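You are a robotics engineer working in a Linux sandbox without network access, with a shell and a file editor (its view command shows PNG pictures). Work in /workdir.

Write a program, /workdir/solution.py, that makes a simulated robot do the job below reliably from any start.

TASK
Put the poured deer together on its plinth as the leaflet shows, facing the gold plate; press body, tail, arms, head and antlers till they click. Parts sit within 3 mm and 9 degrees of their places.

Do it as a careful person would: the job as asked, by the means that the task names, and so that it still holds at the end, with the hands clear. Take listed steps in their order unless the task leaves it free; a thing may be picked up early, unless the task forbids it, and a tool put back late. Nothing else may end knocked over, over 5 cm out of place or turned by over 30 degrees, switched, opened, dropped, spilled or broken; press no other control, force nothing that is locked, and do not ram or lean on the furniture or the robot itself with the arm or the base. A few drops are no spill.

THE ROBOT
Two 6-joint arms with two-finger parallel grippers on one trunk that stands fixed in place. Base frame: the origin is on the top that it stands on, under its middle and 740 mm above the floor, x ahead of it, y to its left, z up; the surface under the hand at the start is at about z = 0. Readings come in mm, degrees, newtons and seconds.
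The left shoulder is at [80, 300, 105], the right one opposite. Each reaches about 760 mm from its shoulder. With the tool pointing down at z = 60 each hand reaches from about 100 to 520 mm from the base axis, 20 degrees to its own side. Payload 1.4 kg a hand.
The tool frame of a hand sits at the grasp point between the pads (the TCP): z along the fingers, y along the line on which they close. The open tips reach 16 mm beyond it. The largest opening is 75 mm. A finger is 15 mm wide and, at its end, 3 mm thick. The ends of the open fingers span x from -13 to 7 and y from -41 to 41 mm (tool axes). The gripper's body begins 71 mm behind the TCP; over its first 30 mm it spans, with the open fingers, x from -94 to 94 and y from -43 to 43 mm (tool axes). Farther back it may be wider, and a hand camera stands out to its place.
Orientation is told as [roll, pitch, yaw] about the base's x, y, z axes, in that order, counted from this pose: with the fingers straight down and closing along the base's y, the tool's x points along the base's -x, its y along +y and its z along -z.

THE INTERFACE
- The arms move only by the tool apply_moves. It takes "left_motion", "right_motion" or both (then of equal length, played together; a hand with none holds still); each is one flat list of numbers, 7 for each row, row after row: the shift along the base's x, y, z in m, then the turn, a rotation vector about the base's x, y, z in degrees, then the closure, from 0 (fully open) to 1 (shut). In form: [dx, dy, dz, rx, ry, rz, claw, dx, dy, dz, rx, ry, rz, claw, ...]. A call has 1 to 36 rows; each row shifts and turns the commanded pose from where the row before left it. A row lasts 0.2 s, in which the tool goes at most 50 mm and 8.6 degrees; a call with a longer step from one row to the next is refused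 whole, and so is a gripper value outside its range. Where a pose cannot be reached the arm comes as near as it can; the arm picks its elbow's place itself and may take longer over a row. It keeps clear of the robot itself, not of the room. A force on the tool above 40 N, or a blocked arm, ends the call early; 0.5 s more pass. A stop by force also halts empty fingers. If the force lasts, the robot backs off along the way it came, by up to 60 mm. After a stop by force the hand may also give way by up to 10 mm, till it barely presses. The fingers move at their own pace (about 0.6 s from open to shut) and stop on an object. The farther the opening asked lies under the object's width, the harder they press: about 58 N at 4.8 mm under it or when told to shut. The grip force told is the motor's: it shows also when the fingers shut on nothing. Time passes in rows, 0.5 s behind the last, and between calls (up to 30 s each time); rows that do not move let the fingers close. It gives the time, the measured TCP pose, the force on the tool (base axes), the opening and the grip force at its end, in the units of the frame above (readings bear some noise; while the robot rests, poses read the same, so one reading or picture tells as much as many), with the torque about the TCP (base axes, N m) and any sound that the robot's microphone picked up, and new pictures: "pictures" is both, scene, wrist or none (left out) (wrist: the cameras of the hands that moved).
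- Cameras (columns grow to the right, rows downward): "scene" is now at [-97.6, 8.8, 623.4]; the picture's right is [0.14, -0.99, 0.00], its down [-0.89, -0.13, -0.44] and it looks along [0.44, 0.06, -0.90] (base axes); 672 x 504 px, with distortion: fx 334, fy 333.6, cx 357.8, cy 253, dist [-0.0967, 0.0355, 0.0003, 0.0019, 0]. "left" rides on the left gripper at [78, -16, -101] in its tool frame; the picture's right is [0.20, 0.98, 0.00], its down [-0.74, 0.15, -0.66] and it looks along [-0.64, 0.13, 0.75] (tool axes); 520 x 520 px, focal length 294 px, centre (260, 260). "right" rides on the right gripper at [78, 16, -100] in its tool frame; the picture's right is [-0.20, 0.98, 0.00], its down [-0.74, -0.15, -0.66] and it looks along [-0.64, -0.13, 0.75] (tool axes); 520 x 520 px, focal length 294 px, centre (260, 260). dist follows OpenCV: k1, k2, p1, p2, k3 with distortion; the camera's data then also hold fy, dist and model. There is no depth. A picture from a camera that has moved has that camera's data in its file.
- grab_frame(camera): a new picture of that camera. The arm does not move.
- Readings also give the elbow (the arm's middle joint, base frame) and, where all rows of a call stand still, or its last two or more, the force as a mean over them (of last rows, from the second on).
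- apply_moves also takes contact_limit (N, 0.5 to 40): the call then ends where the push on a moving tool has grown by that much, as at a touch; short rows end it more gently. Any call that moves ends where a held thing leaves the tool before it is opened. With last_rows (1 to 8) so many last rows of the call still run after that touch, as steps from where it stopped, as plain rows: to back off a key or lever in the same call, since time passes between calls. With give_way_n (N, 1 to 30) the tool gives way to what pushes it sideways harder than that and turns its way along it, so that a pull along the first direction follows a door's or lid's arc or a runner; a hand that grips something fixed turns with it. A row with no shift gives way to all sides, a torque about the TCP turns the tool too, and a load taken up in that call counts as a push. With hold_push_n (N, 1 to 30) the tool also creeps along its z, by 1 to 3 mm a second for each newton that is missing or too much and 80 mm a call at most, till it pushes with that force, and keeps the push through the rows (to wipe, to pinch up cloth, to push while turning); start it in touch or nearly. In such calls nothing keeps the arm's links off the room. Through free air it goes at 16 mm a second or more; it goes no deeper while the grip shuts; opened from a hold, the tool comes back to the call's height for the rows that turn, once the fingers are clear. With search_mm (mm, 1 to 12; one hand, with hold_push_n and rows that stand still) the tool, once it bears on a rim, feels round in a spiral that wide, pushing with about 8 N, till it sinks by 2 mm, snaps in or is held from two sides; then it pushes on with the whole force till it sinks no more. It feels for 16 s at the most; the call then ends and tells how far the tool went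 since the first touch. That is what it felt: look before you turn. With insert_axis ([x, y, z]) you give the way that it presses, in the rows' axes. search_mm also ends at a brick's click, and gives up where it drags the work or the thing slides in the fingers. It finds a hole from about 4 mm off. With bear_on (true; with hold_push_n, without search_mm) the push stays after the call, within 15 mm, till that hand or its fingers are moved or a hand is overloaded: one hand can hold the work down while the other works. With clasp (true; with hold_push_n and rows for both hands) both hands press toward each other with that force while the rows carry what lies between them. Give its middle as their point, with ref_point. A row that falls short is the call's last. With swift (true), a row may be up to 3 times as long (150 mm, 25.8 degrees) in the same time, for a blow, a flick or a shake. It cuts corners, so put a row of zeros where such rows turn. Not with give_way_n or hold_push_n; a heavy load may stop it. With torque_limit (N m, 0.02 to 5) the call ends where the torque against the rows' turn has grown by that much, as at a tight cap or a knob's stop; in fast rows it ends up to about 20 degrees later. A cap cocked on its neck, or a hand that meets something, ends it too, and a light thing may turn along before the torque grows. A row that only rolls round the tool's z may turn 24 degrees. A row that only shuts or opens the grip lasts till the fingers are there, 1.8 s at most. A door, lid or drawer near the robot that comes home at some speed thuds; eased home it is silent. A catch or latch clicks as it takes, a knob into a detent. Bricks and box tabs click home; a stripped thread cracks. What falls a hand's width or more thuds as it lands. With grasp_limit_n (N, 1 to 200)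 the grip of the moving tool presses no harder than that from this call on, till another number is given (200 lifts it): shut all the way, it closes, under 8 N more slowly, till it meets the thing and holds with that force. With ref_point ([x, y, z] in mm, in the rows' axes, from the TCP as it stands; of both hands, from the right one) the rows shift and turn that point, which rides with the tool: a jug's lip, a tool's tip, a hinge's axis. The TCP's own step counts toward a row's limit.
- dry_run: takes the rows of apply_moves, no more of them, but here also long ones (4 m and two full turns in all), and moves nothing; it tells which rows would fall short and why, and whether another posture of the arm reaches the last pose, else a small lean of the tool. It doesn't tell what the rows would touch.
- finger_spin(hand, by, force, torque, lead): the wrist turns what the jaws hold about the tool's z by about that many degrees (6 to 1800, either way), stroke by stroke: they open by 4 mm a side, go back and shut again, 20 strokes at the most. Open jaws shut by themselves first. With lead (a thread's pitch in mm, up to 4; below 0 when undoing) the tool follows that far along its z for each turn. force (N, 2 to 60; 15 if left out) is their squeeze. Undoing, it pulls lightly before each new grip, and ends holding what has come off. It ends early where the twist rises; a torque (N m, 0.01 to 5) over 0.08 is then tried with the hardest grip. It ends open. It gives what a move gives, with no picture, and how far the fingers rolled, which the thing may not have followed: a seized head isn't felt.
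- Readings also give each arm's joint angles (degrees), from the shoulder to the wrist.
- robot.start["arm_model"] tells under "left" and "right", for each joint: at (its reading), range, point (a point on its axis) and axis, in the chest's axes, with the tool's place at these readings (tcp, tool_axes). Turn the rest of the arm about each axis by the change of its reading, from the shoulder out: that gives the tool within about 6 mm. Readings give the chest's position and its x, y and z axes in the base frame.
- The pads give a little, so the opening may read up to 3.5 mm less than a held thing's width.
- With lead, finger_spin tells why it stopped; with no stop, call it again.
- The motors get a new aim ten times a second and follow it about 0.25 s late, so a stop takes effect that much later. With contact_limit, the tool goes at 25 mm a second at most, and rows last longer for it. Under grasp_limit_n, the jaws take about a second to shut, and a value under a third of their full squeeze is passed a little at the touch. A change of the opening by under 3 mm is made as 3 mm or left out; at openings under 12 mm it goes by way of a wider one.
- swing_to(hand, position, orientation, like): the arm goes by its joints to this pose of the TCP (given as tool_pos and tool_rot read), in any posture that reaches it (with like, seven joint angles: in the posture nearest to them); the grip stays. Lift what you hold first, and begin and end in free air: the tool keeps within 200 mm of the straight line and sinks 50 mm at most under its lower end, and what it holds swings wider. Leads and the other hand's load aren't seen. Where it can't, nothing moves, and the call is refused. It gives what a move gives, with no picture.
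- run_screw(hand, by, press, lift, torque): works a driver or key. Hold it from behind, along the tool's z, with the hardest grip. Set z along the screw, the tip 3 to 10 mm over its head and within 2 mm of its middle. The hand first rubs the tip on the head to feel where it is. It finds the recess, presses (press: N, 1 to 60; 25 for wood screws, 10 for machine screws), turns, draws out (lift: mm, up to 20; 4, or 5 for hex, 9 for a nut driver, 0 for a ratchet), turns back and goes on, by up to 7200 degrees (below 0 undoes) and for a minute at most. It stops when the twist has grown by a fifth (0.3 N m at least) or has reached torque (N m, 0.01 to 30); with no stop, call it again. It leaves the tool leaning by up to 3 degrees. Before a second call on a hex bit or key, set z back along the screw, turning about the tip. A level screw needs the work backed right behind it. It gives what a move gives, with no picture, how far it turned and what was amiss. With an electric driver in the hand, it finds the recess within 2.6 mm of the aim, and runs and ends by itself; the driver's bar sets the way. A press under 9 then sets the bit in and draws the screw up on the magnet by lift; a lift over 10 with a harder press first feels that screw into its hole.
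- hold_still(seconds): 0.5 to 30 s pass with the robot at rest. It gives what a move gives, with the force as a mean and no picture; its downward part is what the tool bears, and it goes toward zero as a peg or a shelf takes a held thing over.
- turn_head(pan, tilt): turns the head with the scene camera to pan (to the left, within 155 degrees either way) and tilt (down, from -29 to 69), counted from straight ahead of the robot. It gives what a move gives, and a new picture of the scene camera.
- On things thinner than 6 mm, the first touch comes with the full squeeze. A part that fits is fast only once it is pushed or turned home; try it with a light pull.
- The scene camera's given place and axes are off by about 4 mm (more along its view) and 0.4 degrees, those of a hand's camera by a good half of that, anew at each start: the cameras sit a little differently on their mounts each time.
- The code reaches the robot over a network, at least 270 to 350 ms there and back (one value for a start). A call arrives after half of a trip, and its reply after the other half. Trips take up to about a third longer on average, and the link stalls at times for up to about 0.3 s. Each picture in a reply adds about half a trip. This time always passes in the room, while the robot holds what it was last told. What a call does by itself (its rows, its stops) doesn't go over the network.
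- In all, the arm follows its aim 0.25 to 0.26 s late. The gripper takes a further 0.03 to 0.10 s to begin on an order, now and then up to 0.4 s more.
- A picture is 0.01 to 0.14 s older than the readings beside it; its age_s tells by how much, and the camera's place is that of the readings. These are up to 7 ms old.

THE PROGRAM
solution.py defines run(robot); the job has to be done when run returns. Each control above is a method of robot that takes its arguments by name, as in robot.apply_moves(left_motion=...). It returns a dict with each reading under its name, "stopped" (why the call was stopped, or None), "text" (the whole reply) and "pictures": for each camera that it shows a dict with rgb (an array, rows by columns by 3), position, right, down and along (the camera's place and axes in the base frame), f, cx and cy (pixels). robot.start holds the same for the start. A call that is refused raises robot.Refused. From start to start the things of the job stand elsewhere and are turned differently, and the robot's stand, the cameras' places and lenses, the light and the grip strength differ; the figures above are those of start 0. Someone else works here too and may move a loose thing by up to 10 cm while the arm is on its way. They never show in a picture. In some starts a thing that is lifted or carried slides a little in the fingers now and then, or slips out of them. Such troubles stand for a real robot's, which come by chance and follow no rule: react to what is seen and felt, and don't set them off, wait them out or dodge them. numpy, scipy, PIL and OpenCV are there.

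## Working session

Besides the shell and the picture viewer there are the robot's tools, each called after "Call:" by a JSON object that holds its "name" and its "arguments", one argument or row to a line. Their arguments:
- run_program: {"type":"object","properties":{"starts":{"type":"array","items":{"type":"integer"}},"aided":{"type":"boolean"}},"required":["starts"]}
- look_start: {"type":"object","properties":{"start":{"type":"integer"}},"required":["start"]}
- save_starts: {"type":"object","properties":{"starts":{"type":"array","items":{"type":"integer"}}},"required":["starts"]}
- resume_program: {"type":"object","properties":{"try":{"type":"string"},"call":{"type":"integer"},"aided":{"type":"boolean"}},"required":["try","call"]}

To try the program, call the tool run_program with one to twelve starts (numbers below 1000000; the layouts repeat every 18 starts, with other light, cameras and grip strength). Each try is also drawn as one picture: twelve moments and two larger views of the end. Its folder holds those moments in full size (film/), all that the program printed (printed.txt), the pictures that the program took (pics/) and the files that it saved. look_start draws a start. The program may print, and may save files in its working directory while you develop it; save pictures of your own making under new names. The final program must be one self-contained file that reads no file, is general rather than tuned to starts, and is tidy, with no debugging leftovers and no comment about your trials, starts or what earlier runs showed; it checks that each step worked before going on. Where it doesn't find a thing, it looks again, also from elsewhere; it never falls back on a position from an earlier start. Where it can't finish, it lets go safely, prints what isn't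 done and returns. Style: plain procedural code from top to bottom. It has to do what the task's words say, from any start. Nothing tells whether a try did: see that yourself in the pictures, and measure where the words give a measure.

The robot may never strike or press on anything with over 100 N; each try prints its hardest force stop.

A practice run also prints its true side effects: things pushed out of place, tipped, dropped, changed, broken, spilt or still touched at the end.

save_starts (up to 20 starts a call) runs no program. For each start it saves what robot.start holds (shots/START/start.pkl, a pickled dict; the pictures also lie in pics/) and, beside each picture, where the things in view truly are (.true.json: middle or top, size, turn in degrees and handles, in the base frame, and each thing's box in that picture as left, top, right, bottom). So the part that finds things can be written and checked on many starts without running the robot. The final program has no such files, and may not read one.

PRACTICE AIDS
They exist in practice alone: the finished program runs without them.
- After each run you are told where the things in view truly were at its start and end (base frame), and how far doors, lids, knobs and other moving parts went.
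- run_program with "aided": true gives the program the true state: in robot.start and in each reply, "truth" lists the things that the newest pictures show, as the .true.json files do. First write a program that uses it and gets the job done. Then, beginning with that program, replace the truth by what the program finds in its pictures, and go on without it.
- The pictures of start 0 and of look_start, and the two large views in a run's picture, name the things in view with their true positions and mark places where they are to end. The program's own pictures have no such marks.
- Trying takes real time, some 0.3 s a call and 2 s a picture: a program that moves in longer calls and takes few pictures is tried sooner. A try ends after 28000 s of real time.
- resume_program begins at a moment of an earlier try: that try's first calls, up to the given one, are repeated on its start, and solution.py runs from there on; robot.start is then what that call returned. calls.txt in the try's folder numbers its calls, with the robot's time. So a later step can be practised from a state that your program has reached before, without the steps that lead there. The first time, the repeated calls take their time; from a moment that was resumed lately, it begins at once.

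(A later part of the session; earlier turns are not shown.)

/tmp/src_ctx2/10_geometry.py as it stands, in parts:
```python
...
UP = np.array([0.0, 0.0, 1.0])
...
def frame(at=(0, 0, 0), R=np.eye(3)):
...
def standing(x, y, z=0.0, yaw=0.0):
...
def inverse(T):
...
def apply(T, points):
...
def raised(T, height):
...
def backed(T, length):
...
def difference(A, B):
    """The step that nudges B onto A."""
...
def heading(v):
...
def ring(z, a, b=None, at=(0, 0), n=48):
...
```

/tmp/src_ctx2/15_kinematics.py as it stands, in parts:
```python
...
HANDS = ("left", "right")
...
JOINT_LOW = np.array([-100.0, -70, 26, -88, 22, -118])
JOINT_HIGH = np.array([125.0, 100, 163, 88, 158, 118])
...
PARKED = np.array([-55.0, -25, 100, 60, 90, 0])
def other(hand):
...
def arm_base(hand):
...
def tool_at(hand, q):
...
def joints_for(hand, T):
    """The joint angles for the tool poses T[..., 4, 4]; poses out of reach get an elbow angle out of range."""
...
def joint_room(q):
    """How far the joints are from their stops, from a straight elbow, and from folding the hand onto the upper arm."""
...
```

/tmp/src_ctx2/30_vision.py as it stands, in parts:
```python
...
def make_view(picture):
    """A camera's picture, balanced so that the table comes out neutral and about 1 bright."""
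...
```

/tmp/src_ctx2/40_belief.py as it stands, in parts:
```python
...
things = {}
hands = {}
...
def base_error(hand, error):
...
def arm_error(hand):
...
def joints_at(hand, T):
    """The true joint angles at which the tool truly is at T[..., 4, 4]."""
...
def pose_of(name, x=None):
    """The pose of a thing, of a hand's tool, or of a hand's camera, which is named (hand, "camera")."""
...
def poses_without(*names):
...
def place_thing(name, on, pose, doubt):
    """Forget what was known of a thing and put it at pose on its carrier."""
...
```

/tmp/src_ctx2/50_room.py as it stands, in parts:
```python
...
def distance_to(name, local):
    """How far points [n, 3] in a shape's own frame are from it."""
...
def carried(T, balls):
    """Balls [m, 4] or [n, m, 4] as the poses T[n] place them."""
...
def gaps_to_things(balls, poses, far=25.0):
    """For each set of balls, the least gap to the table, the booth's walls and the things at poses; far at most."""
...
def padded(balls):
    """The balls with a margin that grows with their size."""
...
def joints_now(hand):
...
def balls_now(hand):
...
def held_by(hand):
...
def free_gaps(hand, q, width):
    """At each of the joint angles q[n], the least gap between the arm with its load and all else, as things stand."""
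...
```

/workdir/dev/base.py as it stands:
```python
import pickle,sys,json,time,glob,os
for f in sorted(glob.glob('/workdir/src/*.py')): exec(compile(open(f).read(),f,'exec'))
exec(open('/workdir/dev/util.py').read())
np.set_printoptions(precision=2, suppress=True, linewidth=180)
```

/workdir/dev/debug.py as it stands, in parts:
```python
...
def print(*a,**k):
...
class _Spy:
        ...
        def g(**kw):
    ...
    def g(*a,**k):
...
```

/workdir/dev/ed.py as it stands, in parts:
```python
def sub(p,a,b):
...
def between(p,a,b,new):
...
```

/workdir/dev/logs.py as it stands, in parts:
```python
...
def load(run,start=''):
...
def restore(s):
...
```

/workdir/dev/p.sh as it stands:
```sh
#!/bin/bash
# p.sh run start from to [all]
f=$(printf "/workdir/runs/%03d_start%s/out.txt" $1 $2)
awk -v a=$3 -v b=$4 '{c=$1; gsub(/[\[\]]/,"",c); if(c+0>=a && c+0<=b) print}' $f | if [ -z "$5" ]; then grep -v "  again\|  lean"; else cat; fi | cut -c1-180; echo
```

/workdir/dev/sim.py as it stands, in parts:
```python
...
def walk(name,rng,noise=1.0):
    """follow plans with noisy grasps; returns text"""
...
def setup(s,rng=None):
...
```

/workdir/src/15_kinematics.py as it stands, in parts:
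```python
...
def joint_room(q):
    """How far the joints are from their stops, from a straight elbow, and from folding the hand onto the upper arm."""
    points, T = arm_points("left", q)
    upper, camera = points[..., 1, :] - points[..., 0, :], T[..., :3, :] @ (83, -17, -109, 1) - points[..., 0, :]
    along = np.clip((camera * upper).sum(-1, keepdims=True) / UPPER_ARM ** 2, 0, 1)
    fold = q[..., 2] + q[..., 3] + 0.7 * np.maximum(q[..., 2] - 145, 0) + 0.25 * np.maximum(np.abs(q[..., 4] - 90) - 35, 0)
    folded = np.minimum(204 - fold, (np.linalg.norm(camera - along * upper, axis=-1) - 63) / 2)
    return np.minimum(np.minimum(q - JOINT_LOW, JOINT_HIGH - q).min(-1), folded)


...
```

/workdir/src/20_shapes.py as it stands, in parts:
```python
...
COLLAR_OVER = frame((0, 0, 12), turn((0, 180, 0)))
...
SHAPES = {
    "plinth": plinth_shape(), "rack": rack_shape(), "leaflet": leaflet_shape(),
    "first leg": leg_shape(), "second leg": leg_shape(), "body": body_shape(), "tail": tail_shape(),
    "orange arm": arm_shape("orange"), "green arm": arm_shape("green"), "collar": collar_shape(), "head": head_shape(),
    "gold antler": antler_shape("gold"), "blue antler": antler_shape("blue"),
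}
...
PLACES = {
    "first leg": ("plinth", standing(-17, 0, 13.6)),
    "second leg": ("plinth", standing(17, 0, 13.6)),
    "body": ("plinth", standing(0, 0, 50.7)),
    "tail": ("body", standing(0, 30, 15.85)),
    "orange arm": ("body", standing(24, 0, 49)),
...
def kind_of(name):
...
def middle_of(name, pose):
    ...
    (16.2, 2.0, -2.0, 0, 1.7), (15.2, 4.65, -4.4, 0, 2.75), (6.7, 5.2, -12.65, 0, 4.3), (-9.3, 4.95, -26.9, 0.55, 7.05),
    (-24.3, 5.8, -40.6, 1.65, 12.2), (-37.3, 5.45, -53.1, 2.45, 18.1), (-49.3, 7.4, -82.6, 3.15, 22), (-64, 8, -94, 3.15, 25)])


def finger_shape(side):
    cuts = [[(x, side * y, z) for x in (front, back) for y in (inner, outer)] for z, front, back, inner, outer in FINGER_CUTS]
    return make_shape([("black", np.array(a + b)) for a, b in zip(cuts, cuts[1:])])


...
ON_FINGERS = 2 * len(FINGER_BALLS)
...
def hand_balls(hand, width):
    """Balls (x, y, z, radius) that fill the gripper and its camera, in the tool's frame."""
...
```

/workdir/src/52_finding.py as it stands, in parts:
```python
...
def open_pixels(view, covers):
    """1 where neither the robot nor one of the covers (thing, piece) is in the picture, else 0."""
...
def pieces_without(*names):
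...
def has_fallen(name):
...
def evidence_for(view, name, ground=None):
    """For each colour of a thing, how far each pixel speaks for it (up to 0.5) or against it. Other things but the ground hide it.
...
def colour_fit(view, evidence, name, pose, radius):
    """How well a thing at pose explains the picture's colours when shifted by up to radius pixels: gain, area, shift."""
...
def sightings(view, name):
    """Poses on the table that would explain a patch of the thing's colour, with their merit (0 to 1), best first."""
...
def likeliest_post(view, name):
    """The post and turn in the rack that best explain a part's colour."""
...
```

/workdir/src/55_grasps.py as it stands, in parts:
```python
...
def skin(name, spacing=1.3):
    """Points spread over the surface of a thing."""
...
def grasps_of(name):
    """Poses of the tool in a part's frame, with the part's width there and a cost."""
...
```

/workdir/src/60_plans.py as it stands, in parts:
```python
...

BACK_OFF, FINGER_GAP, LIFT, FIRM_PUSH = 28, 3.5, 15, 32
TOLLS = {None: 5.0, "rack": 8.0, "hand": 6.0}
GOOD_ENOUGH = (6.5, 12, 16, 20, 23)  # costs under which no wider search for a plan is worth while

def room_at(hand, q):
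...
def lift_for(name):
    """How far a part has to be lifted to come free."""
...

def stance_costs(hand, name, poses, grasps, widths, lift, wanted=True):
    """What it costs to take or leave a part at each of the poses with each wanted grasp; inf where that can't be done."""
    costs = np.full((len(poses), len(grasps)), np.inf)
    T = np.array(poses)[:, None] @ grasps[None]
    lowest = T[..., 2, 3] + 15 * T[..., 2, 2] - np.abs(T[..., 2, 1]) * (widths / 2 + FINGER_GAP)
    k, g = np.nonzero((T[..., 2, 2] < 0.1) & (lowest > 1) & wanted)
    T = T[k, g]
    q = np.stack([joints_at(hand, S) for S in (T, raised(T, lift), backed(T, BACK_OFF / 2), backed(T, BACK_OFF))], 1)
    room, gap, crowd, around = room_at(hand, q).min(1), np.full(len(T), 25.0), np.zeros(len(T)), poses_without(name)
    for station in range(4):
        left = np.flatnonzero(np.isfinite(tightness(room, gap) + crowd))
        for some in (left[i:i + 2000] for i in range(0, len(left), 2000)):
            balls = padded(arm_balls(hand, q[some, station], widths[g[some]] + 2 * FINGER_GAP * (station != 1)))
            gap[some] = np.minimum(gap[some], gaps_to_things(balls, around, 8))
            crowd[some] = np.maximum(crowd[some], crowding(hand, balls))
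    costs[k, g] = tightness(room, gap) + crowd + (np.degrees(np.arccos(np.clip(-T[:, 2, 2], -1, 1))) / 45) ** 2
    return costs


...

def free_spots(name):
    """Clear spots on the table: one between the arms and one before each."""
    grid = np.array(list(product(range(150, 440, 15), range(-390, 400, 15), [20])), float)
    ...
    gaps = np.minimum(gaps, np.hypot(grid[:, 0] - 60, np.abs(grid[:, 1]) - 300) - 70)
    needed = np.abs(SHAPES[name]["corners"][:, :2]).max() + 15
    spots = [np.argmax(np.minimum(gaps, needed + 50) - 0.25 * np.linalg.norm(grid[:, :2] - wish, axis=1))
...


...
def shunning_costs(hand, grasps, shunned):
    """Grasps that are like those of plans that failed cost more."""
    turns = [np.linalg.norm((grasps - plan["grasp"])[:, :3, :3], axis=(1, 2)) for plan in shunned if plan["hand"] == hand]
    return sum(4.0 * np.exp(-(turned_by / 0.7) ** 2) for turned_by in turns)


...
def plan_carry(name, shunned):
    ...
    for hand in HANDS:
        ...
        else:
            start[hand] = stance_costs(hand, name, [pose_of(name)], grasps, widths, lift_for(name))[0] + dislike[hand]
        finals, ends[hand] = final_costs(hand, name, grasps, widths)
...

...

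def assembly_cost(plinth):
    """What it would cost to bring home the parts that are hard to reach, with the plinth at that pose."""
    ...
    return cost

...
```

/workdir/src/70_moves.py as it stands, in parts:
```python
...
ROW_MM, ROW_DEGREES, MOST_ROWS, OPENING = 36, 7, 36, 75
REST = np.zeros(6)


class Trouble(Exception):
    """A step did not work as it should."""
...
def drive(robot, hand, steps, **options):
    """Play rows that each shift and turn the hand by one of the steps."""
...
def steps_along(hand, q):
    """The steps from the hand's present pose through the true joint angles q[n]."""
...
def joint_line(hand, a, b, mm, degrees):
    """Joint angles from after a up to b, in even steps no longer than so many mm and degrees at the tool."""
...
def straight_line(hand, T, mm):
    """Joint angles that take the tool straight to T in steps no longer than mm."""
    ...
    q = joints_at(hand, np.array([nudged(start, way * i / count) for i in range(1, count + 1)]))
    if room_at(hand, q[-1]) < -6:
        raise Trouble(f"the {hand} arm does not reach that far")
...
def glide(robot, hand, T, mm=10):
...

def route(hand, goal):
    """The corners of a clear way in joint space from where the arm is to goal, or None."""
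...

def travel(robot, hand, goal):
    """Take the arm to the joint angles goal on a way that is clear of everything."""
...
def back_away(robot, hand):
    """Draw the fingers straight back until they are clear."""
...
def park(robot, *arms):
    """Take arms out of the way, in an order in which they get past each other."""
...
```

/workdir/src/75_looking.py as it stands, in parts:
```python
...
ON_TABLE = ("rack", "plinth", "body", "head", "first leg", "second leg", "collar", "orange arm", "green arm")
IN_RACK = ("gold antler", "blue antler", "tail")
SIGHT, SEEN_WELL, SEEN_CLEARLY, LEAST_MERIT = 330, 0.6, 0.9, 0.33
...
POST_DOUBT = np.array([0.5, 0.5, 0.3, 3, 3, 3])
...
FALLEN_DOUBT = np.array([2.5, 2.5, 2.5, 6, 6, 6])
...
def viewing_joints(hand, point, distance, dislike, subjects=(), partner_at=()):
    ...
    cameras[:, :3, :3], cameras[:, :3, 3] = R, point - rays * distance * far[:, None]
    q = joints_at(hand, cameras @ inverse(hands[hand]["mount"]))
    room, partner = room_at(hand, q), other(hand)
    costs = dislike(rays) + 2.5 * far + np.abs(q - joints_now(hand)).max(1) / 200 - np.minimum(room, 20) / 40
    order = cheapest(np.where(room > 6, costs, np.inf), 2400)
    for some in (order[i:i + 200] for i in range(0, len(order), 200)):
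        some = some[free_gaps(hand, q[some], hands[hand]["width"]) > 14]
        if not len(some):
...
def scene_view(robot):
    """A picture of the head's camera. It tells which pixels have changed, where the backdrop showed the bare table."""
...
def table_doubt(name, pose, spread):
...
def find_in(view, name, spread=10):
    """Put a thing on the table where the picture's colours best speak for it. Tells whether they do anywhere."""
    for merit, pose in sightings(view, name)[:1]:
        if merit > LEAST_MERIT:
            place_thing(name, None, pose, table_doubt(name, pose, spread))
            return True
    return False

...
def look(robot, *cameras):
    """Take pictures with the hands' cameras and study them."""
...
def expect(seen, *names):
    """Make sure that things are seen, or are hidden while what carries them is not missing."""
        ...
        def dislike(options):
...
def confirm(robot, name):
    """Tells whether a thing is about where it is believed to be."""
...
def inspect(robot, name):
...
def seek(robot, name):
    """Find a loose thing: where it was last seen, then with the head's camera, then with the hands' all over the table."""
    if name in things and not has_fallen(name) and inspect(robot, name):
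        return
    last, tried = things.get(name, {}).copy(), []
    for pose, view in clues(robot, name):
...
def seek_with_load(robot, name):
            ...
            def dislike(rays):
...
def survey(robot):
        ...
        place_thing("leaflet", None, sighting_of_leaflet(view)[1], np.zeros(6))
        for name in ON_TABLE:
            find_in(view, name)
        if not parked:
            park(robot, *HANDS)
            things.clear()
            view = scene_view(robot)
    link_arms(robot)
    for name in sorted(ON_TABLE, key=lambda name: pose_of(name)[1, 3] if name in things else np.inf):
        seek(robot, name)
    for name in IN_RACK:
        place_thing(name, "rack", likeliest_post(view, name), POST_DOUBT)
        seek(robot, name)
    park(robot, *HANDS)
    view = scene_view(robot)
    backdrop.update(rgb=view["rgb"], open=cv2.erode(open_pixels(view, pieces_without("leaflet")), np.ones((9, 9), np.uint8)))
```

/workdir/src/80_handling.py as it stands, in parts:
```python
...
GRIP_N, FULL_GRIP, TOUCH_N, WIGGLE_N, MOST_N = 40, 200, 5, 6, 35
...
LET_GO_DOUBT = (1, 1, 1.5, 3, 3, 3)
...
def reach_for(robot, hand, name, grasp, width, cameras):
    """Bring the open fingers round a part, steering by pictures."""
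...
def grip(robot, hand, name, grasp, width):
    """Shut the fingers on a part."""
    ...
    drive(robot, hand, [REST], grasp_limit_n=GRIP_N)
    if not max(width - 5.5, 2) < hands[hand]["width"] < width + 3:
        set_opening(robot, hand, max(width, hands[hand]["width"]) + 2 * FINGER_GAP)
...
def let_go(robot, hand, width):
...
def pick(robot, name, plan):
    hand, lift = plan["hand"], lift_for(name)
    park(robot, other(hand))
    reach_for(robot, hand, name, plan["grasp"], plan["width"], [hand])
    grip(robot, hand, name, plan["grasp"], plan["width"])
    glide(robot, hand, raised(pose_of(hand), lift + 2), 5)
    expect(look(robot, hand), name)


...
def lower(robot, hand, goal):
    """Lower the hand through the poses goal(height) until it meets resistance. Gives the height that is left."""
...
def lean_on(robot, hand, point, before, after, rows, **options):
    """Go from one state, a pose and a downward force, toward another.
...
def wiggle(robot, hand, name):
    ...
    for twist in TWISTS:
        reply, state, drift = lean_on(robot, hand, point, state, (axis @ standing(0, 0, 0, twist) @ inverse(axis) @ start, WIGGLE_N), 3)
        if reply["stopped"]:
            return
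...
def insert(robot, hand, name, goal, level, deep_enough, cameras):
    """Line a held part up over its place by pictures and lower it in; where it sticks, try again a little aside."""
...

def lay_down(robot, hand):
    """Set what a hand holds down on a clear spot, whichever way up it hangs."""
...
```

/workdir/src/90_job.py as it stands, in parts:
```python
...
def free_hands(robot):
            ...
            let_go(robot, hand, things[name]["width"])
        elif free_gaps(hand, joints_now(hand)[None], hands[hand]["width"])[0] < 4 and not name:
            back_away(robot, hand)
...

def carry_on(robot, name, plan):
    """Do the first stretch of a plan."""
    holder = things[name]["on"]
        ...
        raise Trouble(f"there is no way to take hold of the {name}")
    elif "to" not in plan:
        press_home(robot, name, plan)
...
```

```bash
cd /workdir && export OMP_NUM_THREADS=1 OPENBLAS_NUM_THREADS=1 && cp -r src /tmp/src_ctx3 && cat dev/ed.py && cat > /tmp/e1.py <<'EOF'
exec(open('/workdir/dev/ed.py').read())
# elbow room
sub('src/15_kinematics.py','''    return np.minimum(np.minimum(q - JOINT_LOW, JOINT_HIGH - q).min(-1), folded)''',
'''    return np.minimum.reduce([np.minimum(q - JOINT_LOW, JOINT_HIGH - q).min(-1), (q[..., 2] - 22) / 2, folded])''')
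# straight line
sub('src/70_moves.py','''    if room_at(hand, q[-1]) < -6:''','''    if room_at(hand, q[-1]) < min(room_at(hand, joints_now(hand)), -6):''')
between('src/70_moves.py','def route(hand, goal):','def travel(robot, hand, goal):','''def way_through(hand, nodes, margin, high):
    """The shortest way from the first node to the second that keeps the margin (mm) wherever its ends allow it, or None.

    A high way also keeps the fingers above all that someone may have pushed under them, but for a steep rise and descent.
    """
    width = hands[hand]["width"]
    gaps, room, tips = free_gaps(hand, nodes, width), room_at(hand, nodes), tool_at(hand, nodes[:2]) @ FINGERTIPS
    usable = (room > min(room[:2].min() - 0.5, 2)) & (gaps > min(gaps[:2].min() + 2, margin))
    usable[:2] = True
    nodes, gaps = nodes[usable], gaps[usable]
    lengths = np.linalg.norm((nodes[:, None] - nodes[None]) * (1, 1, 1, 0.6, 0.6, 0.3), axis=-1) + 8

    def too_low(q):
        tip = tool_at(hand, q) @ FINGERTIPS
        floor = (tips[:, 2] + np.linalg.norm(tip[:, None, :2] - tips[:, :2], axis=-1) - 25).min(1)
        return high & (tip[:, 2] < np.minimum(floor, ABOVE_ALL))

    lengths[too_low(nodes)] = np.inf
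    clear = set()
    for _ in range(150):
        before = dijkstra(lengths, indices=0, return_predecessors=True)[1]
        if before[1] < 0:
            break
        way = [1]
        while way[0]:
            way.insert(0, before[way[0]])
        for a, b in zip(way, way[1:]):
            if (a, b) not in clear:
                q = joint_line(hand, nodes[a], nodes[b], 7, 2.5)
                gone = np.arange(1, len(q) + 1)
                needed = np.minimum(np.minimum(gaps[a] + gone, gaps[b] + gone[::-1] - 1) - 1.5, margin)
                if too_low(q).any() or (free_gaps(hand, q, width) < needed).any():
                    lengths[a, b] = lengths[b, a] = np.inf
                    break
                clear.add((a, b))
        else:
            return nodes[way]
    return None


def route(hand, goal):
    """The corners of a clear way in joint space from where the arm is to goal, or None."""
    ends, chance = np.array([joints_now(hand), goal]), np.random.default_rng(0)
    nodes = [*ends, PARKED, *chance.uniform((-60, -40, 60, -10, 60, -60), (70, 20, 130, 75, 120, 60), (40, 6))]
    for q in ends:
        T = base_error(hand, arm_error(hand)) @ tool_at(hand, q)
        nodes += [joints_at(hand, raised(backed(T, back), up)) for back, up in ((0, 25), (0, 60), (0, 120), (25, 0), (60, 0), (50, 60))]
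        nodes += [q + (0, -lift, bend, 0, 0, 0) for lift, bend in ((8, 0), (20, 0), (20, 15), (40, 25))]
    for margin, high, extra in ((12, not held_by(hand), 0), (12, False, 10), (5, False, 40)):
        nodes += [q + chance.normal(0, spread, 6) for q in ends for spread in np.linspace(3, 20, extra)]
        corners = way_through(hand, np.array(nodes), margin, high)
        if corners is not None:
            return corners
    return None


''')
sub('src/70_moves.py','''REST = np.zeros(6)
''','''REST = np.zeros(6)
ABOVE_ALL = 100
''')
sub('src/20_shapes.py','''def finger_shape(side):''','''FINGERTIPS = np.array([0, 0, 16, 1.0])


def finger_shape(side):''')
sub('src/20_shapes.py','''(-64, 8, -94, 3.15, 25)])


FINGERTIPS''','''(-64, 8, -94, 3.15, 25)])
FINGERTIPS''')
# viewing high
sub('src/75_looking.py','''    costs = dislike(rays) + 2.5 * far + np.abs(q - joints_now(hand)).max(1) / 200 - np.minimum(room, 20) / 40
''','''    costs = dislike(rays) + 2.5 * far + np.abs(q - joints_now(hand)).max(1) / 200 - np.minimum(room, 20) / 40
    if not any(map(has_fallen, subjects)):
        costs += np.maximum(ABOVE_ALL - (tools @ FINGERTIPS)[:, 2], 0) / 25
''')
sub('src/75_looking.py','''    q = joints_at(hand, cameras @ inverse(hands[hand]["mount"]))
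''','''    tools = cameras @ inverse(hands[hand]["mount"])
    q = joints_at(hand, tools)
''')
# survey: racked parts known from the start
sub('src/75_looking.py','''        for name in ON_TABLE:
            find_in(view, name)
        if not parked:''','''        for name in ON_TABLE:
            find_in(view, name)
        for name in IN_RACK if "rack" in things else ():
            place_thing(name, "rack", likeliest_post(view, name), POST_DOUBT)
        if not parked:''')
sub('src/75_looking.py','''    for name in IN_RACK:
        place_thing(name, "rack", likeliest_post(view, name), POST_DOUBT)
        seek(robot, name)
    park(robot, *HANDS)
    view = scene_view(robot)
''','''    park(robot, *HANDS)
    view = scene_view(robot)
    for name in IN_RACK:
        things.pop(name, None)
    for name in IN_RACK:
        place_thing(name, "rack", likeliest_post(view, name), POST_DOUBT)
    for name in IN_RACK:
        seek(robot, name)
    park(robot, *HANDS)
    view = scene_view(robot)
''')
sub('src/75_looking.py','''    if name in things and not has_fallen(name) and inspect(robot, name):
        return
''','''    if name in things and not has_fallen(name):
        if inspect(robot, name):
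            return
        if things[name]["on"] == "rack" and not confirm(robot, "rack"):
            seek(robot, "rack")
            if inspect(robot, name):
                return
''')
# free hands
sub('src/90_job.py','''        elif free_gaps(hand, joints_now(hand)[None], hands[hand]["width"])[0] < 4 and not name:''',
'''        elif not name and gaps_to_things(padded(balls_now(hand)[None]), poses_without())[0] < 4:''')
# wiggle within room
sub('src/80_handling.py','''        reply, state, drift = lean_on(robot, hand, point, state, (axis @ standing(0, 0, 0, twist) @ inverse(axis) @ start, WIGGLE_N), 3)
''','''        twisted = axis @ standing(0, 0, 0, twist) @ inverse(axis) @ start
        if twist and joint_room(joints_for(hand, twisted)) < 3:
            continue
        reply, state, drift = lean_on(robot, hand, point, state, (twisted, WIGGLE_N), 3)
''')
sub('src/80_handling.py','''hands[hand]["width"] < width + 3:''','''hands[hand]["width"] < width + 1.7:''')
sub('src/80_handling.py','''    hand, lift = plan["hand"], lift_for(name)
    park(robot, other(hand))
    reach_for(robot, hand, name, plan["grasp"], plan["width"], [hand])
    grip(robot, hand, name, plan["grasp"], plan["width"])
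    glide(robot, hand, raised(pose_of(hand), lift + 2), 5)
    expect(look(robot, hand), name)
''','''    hand, lift, stood = plan["hand"], lift_for(name), (things[name]["on"], things[name]["pose"])
    park(robot, other(hand))
    reach_for(robot, hand, name, plan["grasp"], plan["width"], [hand])
    grip(robot, hand, name, plan["grasp"], plan["width"])
    start = pose_of(hand)
    glide(robot, hand, raised(start, lift + 2), 5)
    seen = look(robot, hand)
    if stood[0] == "rack" and "rack" not in seen:
        lower(robot, hand, lambda height: raised(start, height + 5))
        place_thing(name, *stood, LET_GO_DOUBT)
        let_go(robot, hand, plan["width"])
        raise Trouble(f"the rack came up with the {name}")
    expect(seen, name)
''')
# closed station
sub('src/60_plans.py','''(T, raised(T, lift), backed(T, BACK_OFF / 2), backed(T, BACK_OFF))], 1)''','''(T, raised(T, lift), backed(T, BACK_OFF / 2), backed(T, BACK_OFF))], 1)''')
sub('src/60_plans.py','''    for station in range(4):''','''    for station, finger_gap in ((0, FINGER_GAP), (1, 0), (2, FINGER_GAP), (3, FINGER_GAP), (0, 0)):''')
sub('src/60_plans.py','''widths[g[some]] + 2 * FINGER_GAP * (station != 1)))''','''widths[g[some]] + 2 * finger_gap))''')
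sub('src/60_plans.py','''stance_costs(hand, name, [pose_of(name)], grasps, widths, lift_for(name))[0] + dislike[hand]''','''stance_costs(hand, name, [grounded(name)], grasps, widths, lift_for(name))[0] + dislike[hand]''')
sub('src/60_plans.py','''def stance_costs(''','''def grounded(name):
    """A part's pose; where it lies on the table, without the error in its height."""
    lowest = apply(pose_of(name), SHAPES[name]["corners"])[:, 2].min()
    return raised(pose_of(name), -lowest if lowest < 2.5 else 0)


def stance_costs(''')
EOF
python /tmp/e1.py && dev/mk.sh full && sed -n 1,119p src/10_geometry.py | grep -n -A3 "^def " | grep -v '^--' | grep "def \|\"\"\"" | cut -c1-170
```

```text
def sub(p,a,b):
    p='/workdir/'+p; s=open(p).read(); assert a in s,(p,a); open(p,'w').write(s.replace(a,b))
def between(p,a,b,new):
    p='/workdir/'+p; s=open(p).read(); i=s.index(a); j=s.index(b,i) if b else len(s); open(p,'w').write(s[:i]+new+s[j:])
2804 solution.py
19:def unit(v):
23:def turn(vector):
24-    """The rotation matrix of a rotation vector."""
28:def turn_vector(R):
32:def frame(at=(0, 0, 0), R=np.eye(3)):
38:def standing(x, y, z=0.0, yaw=0.0):
42:def inverse(T):
46:def apply(T, points):
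50:def nudged(T, step):
51-    """T shifted by step[:3] and turned about its own origin by step[3:], in the outer axes."""
58:def raised(T, height):
62:def backed(T, length):
66:def difference(A, B):
67-    """The step that nudges B onto A."""
71:def heading(v):
75:def wrapped(angle):
79:def angle_between(a, b):
86:def ring(z, a, b=None, at=(0, 0), n=48):
91:def loft(*rings, at=(0, 0), n=48):
92-    """A solid through level ellipses, each given as (z, half width[, half depth])."""
96:def egg(centre, radii, lean=(0, 0, 0), lowest=-88):
102:def oblong(z, a, b, at=(0, 0)):
106:def block(*levels, at=(0, 0)):
107-    """A solid through level rectangles, each given as (z, half width, half depth)."""
111:def make_shape(solids, marks=()):
112-    """solids: (colour, corners) of convex pieces; marks: (colour, outline) of spots that face upward."""
```

```bash
cd /workdir && export OMP_NUM_THREADS=1 OPENBLAS_NUM_THREADS=1 && cat > /tmp/e2.py <<'EOF'
exec(open('/workdir/dev/ed.py').read())
between('src/60_plans.py','def free_spots(name):','    needed = np.abs(SHAPES','''def space_around(name, spots):
    """How far each of the spots [n, 3] is from the other things and from the arms' feet."""
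    gaps = np.min([distance_to(thing, apply(inverse(pose), spots)) for thing, pose in poses_without(name).items()], axis=0)
    return np.minimum(gaps, np.hypot(spots[:, 0] - 60, np.abs(spots[:, 1]) - 300) - 70)


def free_spots(name):
    """Clear spots on the table: one between the arms and one before each."""
    grid = np.array(list(product(range(150, 440, 15), range(-390, 400, 15), [20])), float)
    gaps = space_around(name, grid)
''')
sub('src/60_plans.py','''def assembly_cost(plinth):''','''def shoving_cost(name, pose, shift):
    """What speaks against pushing a part by a shift: things in its way, and a new place that is cramped or far off."""
    points, end = apply(pose, skin(name)[::12]), middle_of(name, pose) + shift
    gaps = [space_around(name, points + share * shift).min() for share in np.linspace(0, 1, 7)]
    far = min(np.linalg.norm((end - arm_base(hand))[:2]) for hand in HANDS)
    return max(min(gaps[0], 4) - min(gaps), 0) + (max(70 - gaps[-1], 0) + max(far - 360, 0) + max(170 - end[0], 0)) / 6


def shoving_poses(name, pose, ahead, chance):
    """Poses of the tool in a part's frame, with the fingertips just behind it as it goes ahead, and what speaks against each."""
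    middle, R = middle_of(name, pose), Rotation.random(12000, random_state=chance).as_matrix()
    back, aside, high = chance.uniform((0, -8, 0), (55, 8, 1), (len(R), 3)).T
    T = np.tile(np.eye(4), (len(R), 1, 1))
    T[:, :3, :3], T[:, :3, 3] = R, middle - back[:, None] * ahead + aside[:, None] * np.cross(UP, ahead) - R @ FINGERTIPS[:3]
    T[:, 2, 3] += 4 + high * (1.7 * middle[2] - 4) - middle[2]
    fit, fingers = np.flatnonzero(R[:, 2, 2] < -0.15), hand_balls("left", SHOVING_WIDTH + 2 * FINGER_GAP)[:ON_FINGERS]
    for S, least, most in ((T, 3, 8), (frame(16 * ahead) @ T, -99, -1.5), (backed(T, BACK_OFF / 2), 3, 99), (backed(T, BACK_OFF), 3, 99)):
        balls = carried(inverse(pose) @ S[fit], fingers)
        gaps = (distance_to(name, balls[..., :3].reshape(-1, 3)).reshape(-1, ON_FINGERS) - balls[..., 3]).min(1)
        fit = fit[(least < gaps) & (gaps < most)]
    return inverse(pose) @ T[fit], (2 * np.abs(R[:, :, 1] @ ahead) + np.abs(aside) / 5 + 3 * np.abs(high - 0.35))[fit]


def plan_shove(name, shunned):
    """The best way to push a part that can't be taken hold of to a better place, or None."""
    pose, chance, best = grounded(name), np.random.default_rng(len(shunned)), {"cost": np.inf}
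    for ahead in sorted(ring(0, 1, n=18), key=lambda ahead: shoving_cost(name, pose, SHOVE * ahead)):
        least = shoving_cost(name, pose, SHOVE * ahead) + sum(3 * max(plan["shift"] @ ahead / SHOVE, 0) for plan in shunned if "shift" in plan)
        if least > best["cost"]:
            continue
        grasps, dislike = shoving_poses(name, pose, ahead, chance)
        stations = [frame(share * SHOVE * ahead) @ pose for share in (0, 0.33, 0.67, 1)]
        for hand in HANDS if len(grasps) else ():
            costs = least + dislike + stance_costs(hand, name, stations, grasps, np.full(len(grasps), SHOVING_WIDTH), 5).max(0)
            if costs.min() < best["cost"]:
                best = {"hand": hand, "grasp": grasps[costs.argmin()], "shift": SHOVE * ahead, "cost": costs.min()}
    return best if "hand" in best else None


def assembly_cost(plinth):''')
sub('src/60_plans.py','''BACK_OFF, FINGER_GAP, LIFT, FIRM_PUSH = 28, 3.5, 15, 32
''','''BACK_OFF, FINGER_GAP, LIFT, FIRM_PUSH = 28, 3.5, 15, 32
SHOVE, SHOVING_WIDTH = 65, 5
''')
sub('src/80_handling.py','''def lay_down(robot, hand):''','''def shove(robot, name, plan):
    """Push a part over the table with the fingertips."""
    hand = plan["hand"]
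    park(robot, other(hand))
    reach_for(robot, hand, name, plan["grasp"], SHOVING_WIDTH, [hand])
    start = pose_of(hand)
    drive(robot, hand, steps_along(hand, straight_line(hand, frame(plan["shift"]) @ start, 4)), contact_limit=2 * TOUCH_N)
    place_thing(name, None, frame((pose_of(hand) - start)[:3, 3] * (1, 1, 0)) @ pose_of(name), FALLEN_DOUBT)
    things[name]["fallen"] = True
    back_away(robot, hand)


def lay_down(robot, hand):''')
sub('src/90_job.py','''    elif "to" not in plan:''','''    elif "shift" in plan:
        shove(robot, name, plan)
        raise Trouble(f"the {name} had to be pushed to where it can be taken hold of")
    elif "to" not in plan:''')
sub('src/90_job.py','''            carry_on(robot, name, plan)
''','''            if plan is None and things[name]["on"] is None:
                plan = plan_shove(name, shunned)
            carry_on(robot, name, plan)
''')
sub('src/60_plans.py','''for plan in shunned if plan["hand"] == hand]''','''for plan in shunned if plan["hand"] == hand and "width" in plan]''')
sub('src/75_looking.py','''        if merit > LEAST_MERIT:
            place_thing(name, None, pose, table_doubt(name, pose, spread))''','''        if merit > LEAST_MERIT:
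            if name == "rack" and name in things and pose[:3, 0] @ pose_of(name)[:3, 0] < 0:
                pose = pose @ standing(0, 0, 0, 180)
            place_thing(name, None, pose, table_doubt(name, pose, spread))''')
EOF
python /tmp/e2.py && cat > dev/t3.py <<'EOF'
exec(open('/workdir/dev/logs.py').read())
exec(open('/workdir/dev/sim.py').read().split("exec(open('/workdir/dev/base.py').read())")[1].split("if __name__")[0])
for st,name in ((102,'head'),(105,'blue antler'),(108,'tail'),(111,'body')):
    txt=open(f'/workdir/runs/030_start{st}/out.txt').read().split('\n')
    c=[int(l.split(']')[0][1:]) for l in txt if f'plan {name} None' in l][0]
    L=load(30,st); restore([e for e in L if e['call']>c][0]['before']); del L
    sh=[]
    for k in range(3):
        t=time.time(); p=plan_shove(name,sh)
        if p is None: print(st,name,None); break
        T=pose_of(name)@p['grasp']; q=joints_at(p['hand'],T)
        print(st,name,middle_of(name,pose_of(name)),p['hand'],p['shift'],round(p['cost'],1),'tip',T@FINGERTIPS,'z',T[:3,2],'q',q.round(),'%.0fs'%(time.time()-t))
        sh.append(p); place_thing(name,None,frame(p['shift']*0.8)@pose_of(name),FALLEN_DOUBT)
        g,w,_=grasps_of(name); cs=[stance_costs(h,name,[grounded(name)],g,w,15)[0] for h in HANDS]
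        print('     start grasps',[int(np.isfinite(x).sum()) for x in cs],[round(x.min(),1) for x in cs])
        if min(x.min() for x in cs)<10: break
EOF
python dev/t3.py
```

```text
102 head [600.76 174.08  22.45] left [-49.79  41.78   0.  ] 34.1 tip [644.06 146.09  22.17   1.  ] z [ 0.47 -0.52 -0.71] q [ 6. 60. 46. 39. 62.  8.] 3s
     start grasps [3, 0] [np.float64(1.1), np.float64(inf)]
105 blue antler [ 162.88 -336.78    8.06] left [49.79 41.78  0.  ] 6.7 tip [ 145.49 -349.1    12.79    1.  ] z [-0.4  -0.76 -0.52] q [72. 68. 38. 24. 52.  3.] 3s
     start grasps [0, 3] [np.float64(inf), np.float64(13.3)]
105 blue antler [ 202.72 -303.35    8.06] right [ 11.29 -64.01   0.  ] 3.6 tip [ 199.92 -274.13    9.62    1.  ] z [-0.27 -0.02 -0.96] q [ -0.   1. 132.  63.  91.  44.] 4s
     start grasps [0, 10] [np.float64(inf), np.float64(2.3)]
108 tail [ 367.92 -351.91    7.4 ] right [11.29 64.01  0.  ] 17.5 tip [ 365.49 -374.26   11.16    1.  ] z [-0.    0.27 -0.96] q [-18.  25.  99.  63.  75. -35.] 8s
     start grasps [0, 0] [np.float64(inf), np.float64(inf)]
108 tail [ 376.95 -300.7     7.4 ] right [11.29 64.01  0.  ] 39.1 tip [ 376.04 -325.23   11.81    1.  ] z [ 0.11  0.14 -0.98] q [-11.  17. 108.  51.  81.   4.] 7s
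     start grasps [0, 0] [np.float64(inf), np.float64(inf)]
108 tail [ 385.98 -249.49    7.4 ] right [ 32.5  -56.29   0.  ] 13.9 tip [ 373.88 -225.7    10.92    1.  ] z [-0.09  0.15 -0.98] q [ 10.  27.  96.  62.  80. -15.] 3s
     start grasps [0, 14] [np.float64(inf), np.float64(0.3)]
111 body [536.35 178.83  31.85] left [-65.   0.   0.] 19.4 tip [587.2  183.12  23.     1.  ] z [ 0.46 -0.68 -0.57] q [-3. 46. 81. 17. 45. 29.] 2s
     start grasps [4, 0] [np.float64(0.0), np.float64(inf)]
```

```bash
cd /workdir && export OMP_NUM_THREADS=1 OPENBLAS_NUM_THREADS=1 && dev/p.sh 30 108 165 275 | cut -c1-150 | grep -v "held\|above\|touch" | head -70; cat > dev/t4.py <<'EOF'
exec(open('/workdir/dev/logs.py').read())
L=load(sys.argv[1],sys.argv[2]); last=None
for e in L:
    restore(e['after'])
    if sys.argv[3] not in things: continue
    T=pose_of(sys.argv[3])
    if last is None or np.linalg.norm(difference(T,last))>6: print(e['call'],T[:3,3],round(heading(T[:3,0])),[(x['centre'],x.get('yaw')) for x in e['truth'] if sys.argv[3].split()[-1] in x['name']])
    last=T
EOF
python dev/t4.py 30 108 rack
```

```text
[166] look l plin:93 sele:85 file:94 orar:100
[168] look l plin:89 sele:88 file:97 orar:100
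[175] look lr plin:94 right:91 sele:89 file:94 orar:96 body:83 goan:79
[179] look lr plin:91 right:93 sele:90 file:97 orar:100 body:87 goan:76
[184] down [-0.1  0.1  0.4  0.3  0.2 -0.1] F [-0.2, -0.8, -0.2]
[185] look lr plin:92 file:95 sele:79 right:88 body:83 goan:76
[188] look lr orar:93 plin:92 left:82 right:92 file:98 sele:94 body:85 goan:78
[188] left second leg on plinth [ 0.2  0.2  0.   0.1 -0.2 29.8]
[189] plan body right to plinth 0.8 pad [ 0. -0. 52.] tilt 15 15 0s
[193] look r right:87 body:99
[195] look r right:84 body:95
[200] look r right:86 body:96
[202] grip body [ 0.4 -0.2  0.1  0.1  0.  -0.1] 45.6 44.1
[204] look r body:95
[204] plan body right to plinth 0.1 pad [-0. -0. 52.] tilt 14 14 0s
[206] look r file:87 body:94 plin:90 sele:100
[208] look r body:95 plin:85 sele:97
[211] look lr goan:75 left:84 plin:78 body:86 file:82 sele:98 head:100
[213] down [ 0.2 -1.1  1.5  0.4 -0.3  0. ] F [0.0, -2.0, -0.7]
[218]   ~ heard: snap
[220] look r right:91 body:95 plin:83 sele:98
[223] look r right:94 body:95 plin:85 sele:98
[223] left body on plinth [ 0.2 -0.  -0.2 -0.2 -0.1  0.1]
[224] plan tail right to body 1.0 pad [-0.  4. 14.] tilt 10 0 0s
[228] look r coll:100 right:92 blan:93 goan:100 grar:98 tail:96
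[231] look r right:94 blan:93 goan:97 tail:95 grar:100
[233] grip tail [-0.1 -0.2 -0.9  0.   0.1  0.1] 18.0 15.8
[235] look r blan:94 goan:100 grar:98
[235] !! tail: the tail is not where it should be
[238] DROP tail from [ 375.6 -307.3  119.5] up [-0.1  0.1  1. ]
[239]   ~ heard: thud
[240] !! tail: the tail has slipped out of the right hand
[248] look l sele:94 left:64 body:92 plin:70 file:78
[248] seek tail
[250] clue tail [ 371.7 -346.5    8.9] scene
[256]   settled 3 fit 1.00 lead 0.00
[258]   settled 4 fit 1.00 lead 0.01
[260]   settled 5 fit 1.00 lead 0.08
[262]   settled 6 fit 1.00 lead 0.07
[262] FALLEN tail True [ 367.9 -351.9    7.4] up [0.24, 0.97, -0.05] tilt 93 low -0.8 None truth [([373.0, -353.0, 8.0], 92, 72.0)] 152s
[262] plan tail None
[262] !! tail: there is no way to take hold of the tail
[268] look l sele:88 left:61 body:88 plin:70 file:78
[268] seek tail
[270] clue tail [ 372.2 -346.9    8.2] scene

6 [344.39 -84.65   0.  ] 90 [([344.0, -90.0, 22.0], -91.0)]
20 [ 356.3  -268.56    0.  ] 90 [([356.0, -264.0, 22.0], -93.0)]
22 [ 351.51 -263.17   -0.01] 87 [([356.0, -264.0, 22.0], -93.0)]
```

```bash
cd /workdir && export OMP_NUM_THREADS=1 OPENBLAS_NUM_THREADS=1 && dev/p.sh 30 108 0 110 | cut -c1-150 | grep -v "held\|above\|touch" | head -64 | grep -v "seek \(first\|second\|head\|body\|plinth\|collar\)"; python - <<'EOF'
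exec(open('/workdir/dev/logs.py').read())
L=load(30,108); last=None
for e in L:
    t=[(x['centre'],x.get('yaw')) for x in e['truth'] if 'rack' in x['name']]
    if t and t!=last: print(e['call'],t); last=t
EOF
```

```text
[0] will drop ['tail', 'collar', 'head']
[6] look l plin:78 left:92 orar:100 body:94
[9] link {('left', 'plinth'): np.float64(0.76), ('right', 'plinth'): np.float64(0.99)}
[9] seek green arm
[12] look r right:96 grar:100
[14] look r right:95 coll:99
[14] seek orange arm
[16] look r plin:99 right:95 orar:91
[16] seek rack
[20] look r right:95 orar:100
[22] look r right:96 coll:100 rack:74
[25] look l plin:77 left:91 orar:98 body:88
[27] look l left:89 body:96 sele:94
[27] look l body:79 left:89 sele:95
[29] look l left:91 body:93 sele:95
[31] look l left:94 file:98 sele:94
[33] look l head:91 left:93
[33] look l left:93
[33] seek gold antler
[42] rack gold antler False [42.  0. 44.] [ 0.  0. 90.]
[45] seek gold antler
[46] clue gold antler [ 373.2 -169.2    7.4] scene
[52]   settled 3 fit 0.90 lead 0.72
[52] FALLEN gold antler True [ 351.4 -158.6   61.6] up [0.0, 0.0, 1.0] tilt 0 low 35.0 None truth [([357.0, -160.0, 61.0], 0, 180.0)] 26s
[52] seek blue antler
[60] rack blue antler False [42.  0. 44.] [ 0.  0. 90.]
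[64] look r right:97 grar:100 coll:100
[66] look r right:95 goan:78 grar:91 coll:100
[68] seek blue antler
[70] clue blue antler [ 399.7 -307.2    7.4] scene
[76]   settled 3 fit 0.94 lead 0.68
[76] FALLEN blue antler True [ 351.7 -284.6   61.6] up [0.0, 0.0, 1.0] tilt 0 low 35.0 None truth [([356.0, -286.0, 61.0], 0, 0.0)] 34s
[76] seek tail
[84] rack tail False [-84.   0.  44.] [0. 0. 0.]
[88] look r right:96 blan:95 goan:90 coll:100 grar:98
[91] look l left:83
[93] look l left:86 body:75 tail:83
[95] look l body:89 left:80
[95] seek tail
[97] clue tail [ 406.7 -215.7    8.9] scene
[103]   settled 3 fit 0.95 lead 0.20
[103] FALLEN tail True [ 365.  -200.9   52.7] up [-0.05, -0.17, 0.98] tilt 10 low 37.6 None truth [([370.0, -202.0, 52.0], 11, -90.0)] 32s
[106] plan first leg right to plinth 2.6 pad [ 2. -1. 22.] tilt 44 44 5s
[110] look r right:76 file:99 sele:100

6 [([344.0, -90.0, 22.0], -91.0)]
12 [([356.0, -264.0, 22.0], -93.0)]
48 [([364.0, -202.0, 22.0], -90.0)]
```

View /workdir/runs/030_start108/film.png

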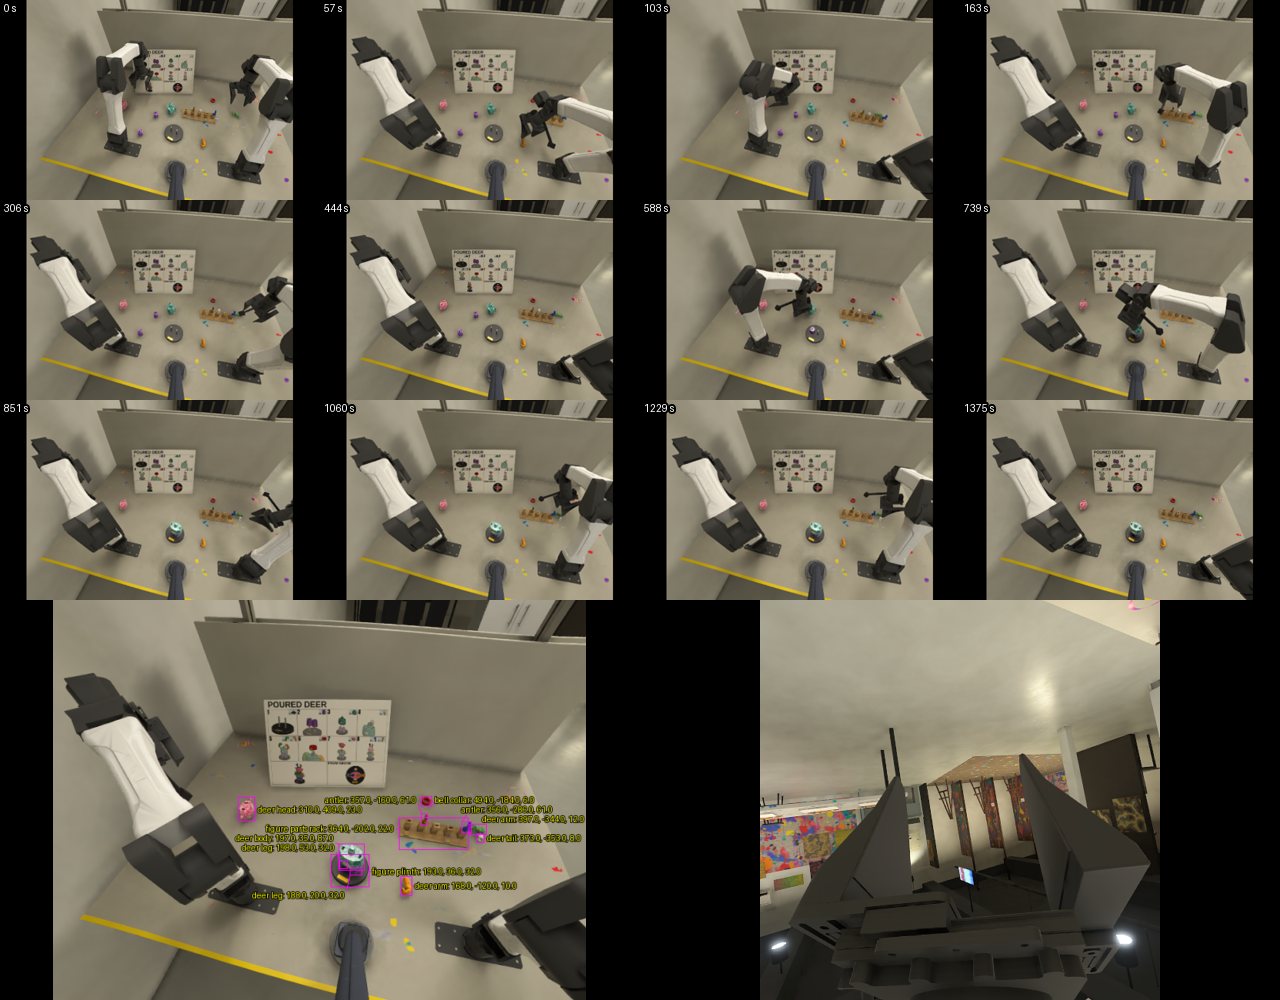

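```bash
cd /workdir && export OMP_NUM_THREADS=1 OPENBLAS_NUM_THREADS=1 && cat > dev/t5.py <<'EOF'
exec(open('/workdir/dev/logs.py').read())
res={}
for d in sorted(glob.glob('/workdir/runs/030_start*')):
    if not os.path.exists(d+'/scenes.pkl'): continue
    S=pickle.load(open(d+'/scenes.pkl','rb'))
    for c,snap,p in S[2:][::2][:8]:
        restore(snap); p=dict(p); p['rgb']=cv2.imdecode(p['rgb'],1); v=make_view(p); v['changed']=1
        for n in ON_TABLE:
            if n in things and things[n]['on'] is None and not has_fallen(n):
                ev=evidence_for(v,n); g,a,_=colour_fit(v,ev,n,pose_of(n),7)
                free=open_pixels(v,pieces_without(n)); vis=colour_fit(v,{k:0.5*free for k in ev},n,pose_of(n),0)[0]
                if np.isfinite(g): res.setdefault(kind_of(n),[]).append((round(g/max(vis,1),2),round(2*vis/a,2),d[-3:],c))
for k,r in res.items():
    r=sorted(x for x in r if x[1]>0.35); print(k,len(r),'median',r[len(r)//2][0],[tuple(map(str,x)) for x in r[:7]])
EOF
python dev/t5.py | sed "s/'//g"
```

```text
rack 74 median 0.76 [(-0.11, 0.65, 100, 113), (0.31, 0.94, 108, 62), (0.31, 0.96, 108, 45), (0.37, 0.41, 108, 224), (0.37, 0.93, 108, 86), (0.37, 0.94, 108, 105), (0.37, 0.95, 108, 250)]
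plinth 78 median 0.93 [(0.04, 1.0, 102, 63), (0.26, 1.0, 108, 45), (0.26, 1.0, 108, 62), (0.26, 1.0, 108, 86), (0.26, 1.0, 108, 105), (0.44, 0.68, 108, 152), (0.57, 1.0, 111, 51)]
body 22 median 0.89 [(-0.27, 0.61, 101, 139), (0.43, 1.0, 110, 151), (0.82, 1.0, 108, 105), (0.82, 1.0, 108, 152), (0.83, 1.0, 108, 45), (0.83, 1.0, 108, 62), (0.84, 1.0, 108, 86)]
head 52 median 0.87 [(0.81, 1.0, 109, 44), (0.82, 1.0, 109, 322), (0.82, 1.0, 110, 76), (0.82, 1.0, 110, 271), (0.82, 1.0, 110, 382), (0.83, 1.0, 109, 144), (0.83, 1.0, 109, 219)]
leg 29 median 0.83 [(0.77, 1.0, 104, 53), (0.79, 1.0, 102, 63), (0.79, 1.0, 111, 51), (0.79, 1.0, 111, 108), (0.8, 1.0, 108, 45), (0.81, 1.0, 108, 62), (0.81, 1.0, 108, 105)]
collar 54 median 0.52 [(0.31, 1.0, 108, 86), (0.31, 1.0, 108, 105), (0.31, 1.0, 108, 250), (0.32, 1.0, 108, 45), (0.32, 1.0, 108, 152), (0.33, 1.0, 108, 62), (0.34, 1.0, 108, 270)]
arm 85 median 0.81 [(-0.43, 1.0, 102, 166), (-0.22, 0.42, 102, 99), (0.45, 1.0, 105, 239), (0.45, 1.0, 111, 198), (0.46, 1.0, 105, 52), (0.46, 1.0, 111, 212), (0.47, 1.0, 111, 182)]
```

```bash
cd /workdir && export OMP_NUM_THREADS=1 OPENBLAS_NUM_THREADS=1 && cat > /tmp/e3.py <<'EOF'
exec(open('/workdir/dev/ed.py').read())
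between('src/75_looking.py','def check_table(robot, lost=None):','def link_arms','''def seems_moved(view, name):
    """Tells whether a picture shows the bare table where a thing should be, or the thing clearly better a little way off."""
    evidence, pose = evidence_for(view, name), pose_of(name)
    gain, area, _ = colour_fit(view, evidence, name, pose, 7)
    near = [seen for merit, seen in (sightings(view, name) if gain < 0.25 * area else ())
            if merit > LEAST_MERIT and 20 < np.linalg.norm((seen - pose)[:3, 3]) < 130]
    return -np.inf < gain < max([0] + [colour_fit(view, evidence, name, seen, 1)[0] for seen in near]) - 0.15 * area


def check_table(robot, lost=None):
    """Find anew the loose things, but for a lost one, that the head's camera does not see in their places."""
    view = scene_view(robot)
    for name in [name for name in ON_TABLE if things[name]["on"] is None and name != lost and seems_moved(view, name)]:
        find_in(view, name)
        seek_with_load(robot, name)


''')
EOF
python /tmp/e3.py; cat > dev/t5.py <<'EOF'
exec(open('/workdir/dev/logs.py').read())
t=time.time(); k=0
for d in sorted(glob.glob('/workdir/runs/030_start*')):
    if not os.path.exists(d+'/scenes.pkl'): continue
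    S=pickle.load(open(d+'/scenes.pkl','rb'))
    for c,snap,p in S[2:][::2][:8]:
        restore(snap); p=dict(p); p['rgb']=cv2.imdecode(p['rgb'],1); v=make_view(p); v['changed']=1; k+=1
        r=[n for n in ON_TABLE if n in things and things[n]['on'] is None and not has_fallen(n) and seems_moved(v,n)]
        if r: print(d[-3:],c,r)
print(k,time.time()-t)
EOF
python dev/t5.py
cat > dev/t6.py <<'EOF'
import resource
exec(open('/workdir/dev/sim.py').read().split("if __name__")[0])
print('base',resource.getrusage(0).ru_maxrss/1e3)
rng=np.random.default_rng(0); setup(13,rng)
for m in PLACES:
    if m=='collar': break
    place_thing(m,*PLACES[m],np.ones(6))
place_thing('collar',None,standing(348,95,0,-90)@COLLAR_OVER,np.ones(6)); things['collar']['lay']=-UP
print(len(grasps_of('collar')[0]),resource.getrusage(0).ru_maxrss/1e3)
t=time.time(); print(walk('collar',rng),time.time()-t,resource.getrusage(0).ru_maxrss/1e3)
EOF
python dev/t6.py
```

```text
102 166 ['orange arm']
108 45 ['rack']
108 62 ['rack']
108 86 ['rack']
108 105 ['rack']
108 250 ['rack']
108 270 ['rack']
80 47.98574423789978
base 115.96
2002 123.328
 (13)R0>L>22 27.906615018844604 342.648
```

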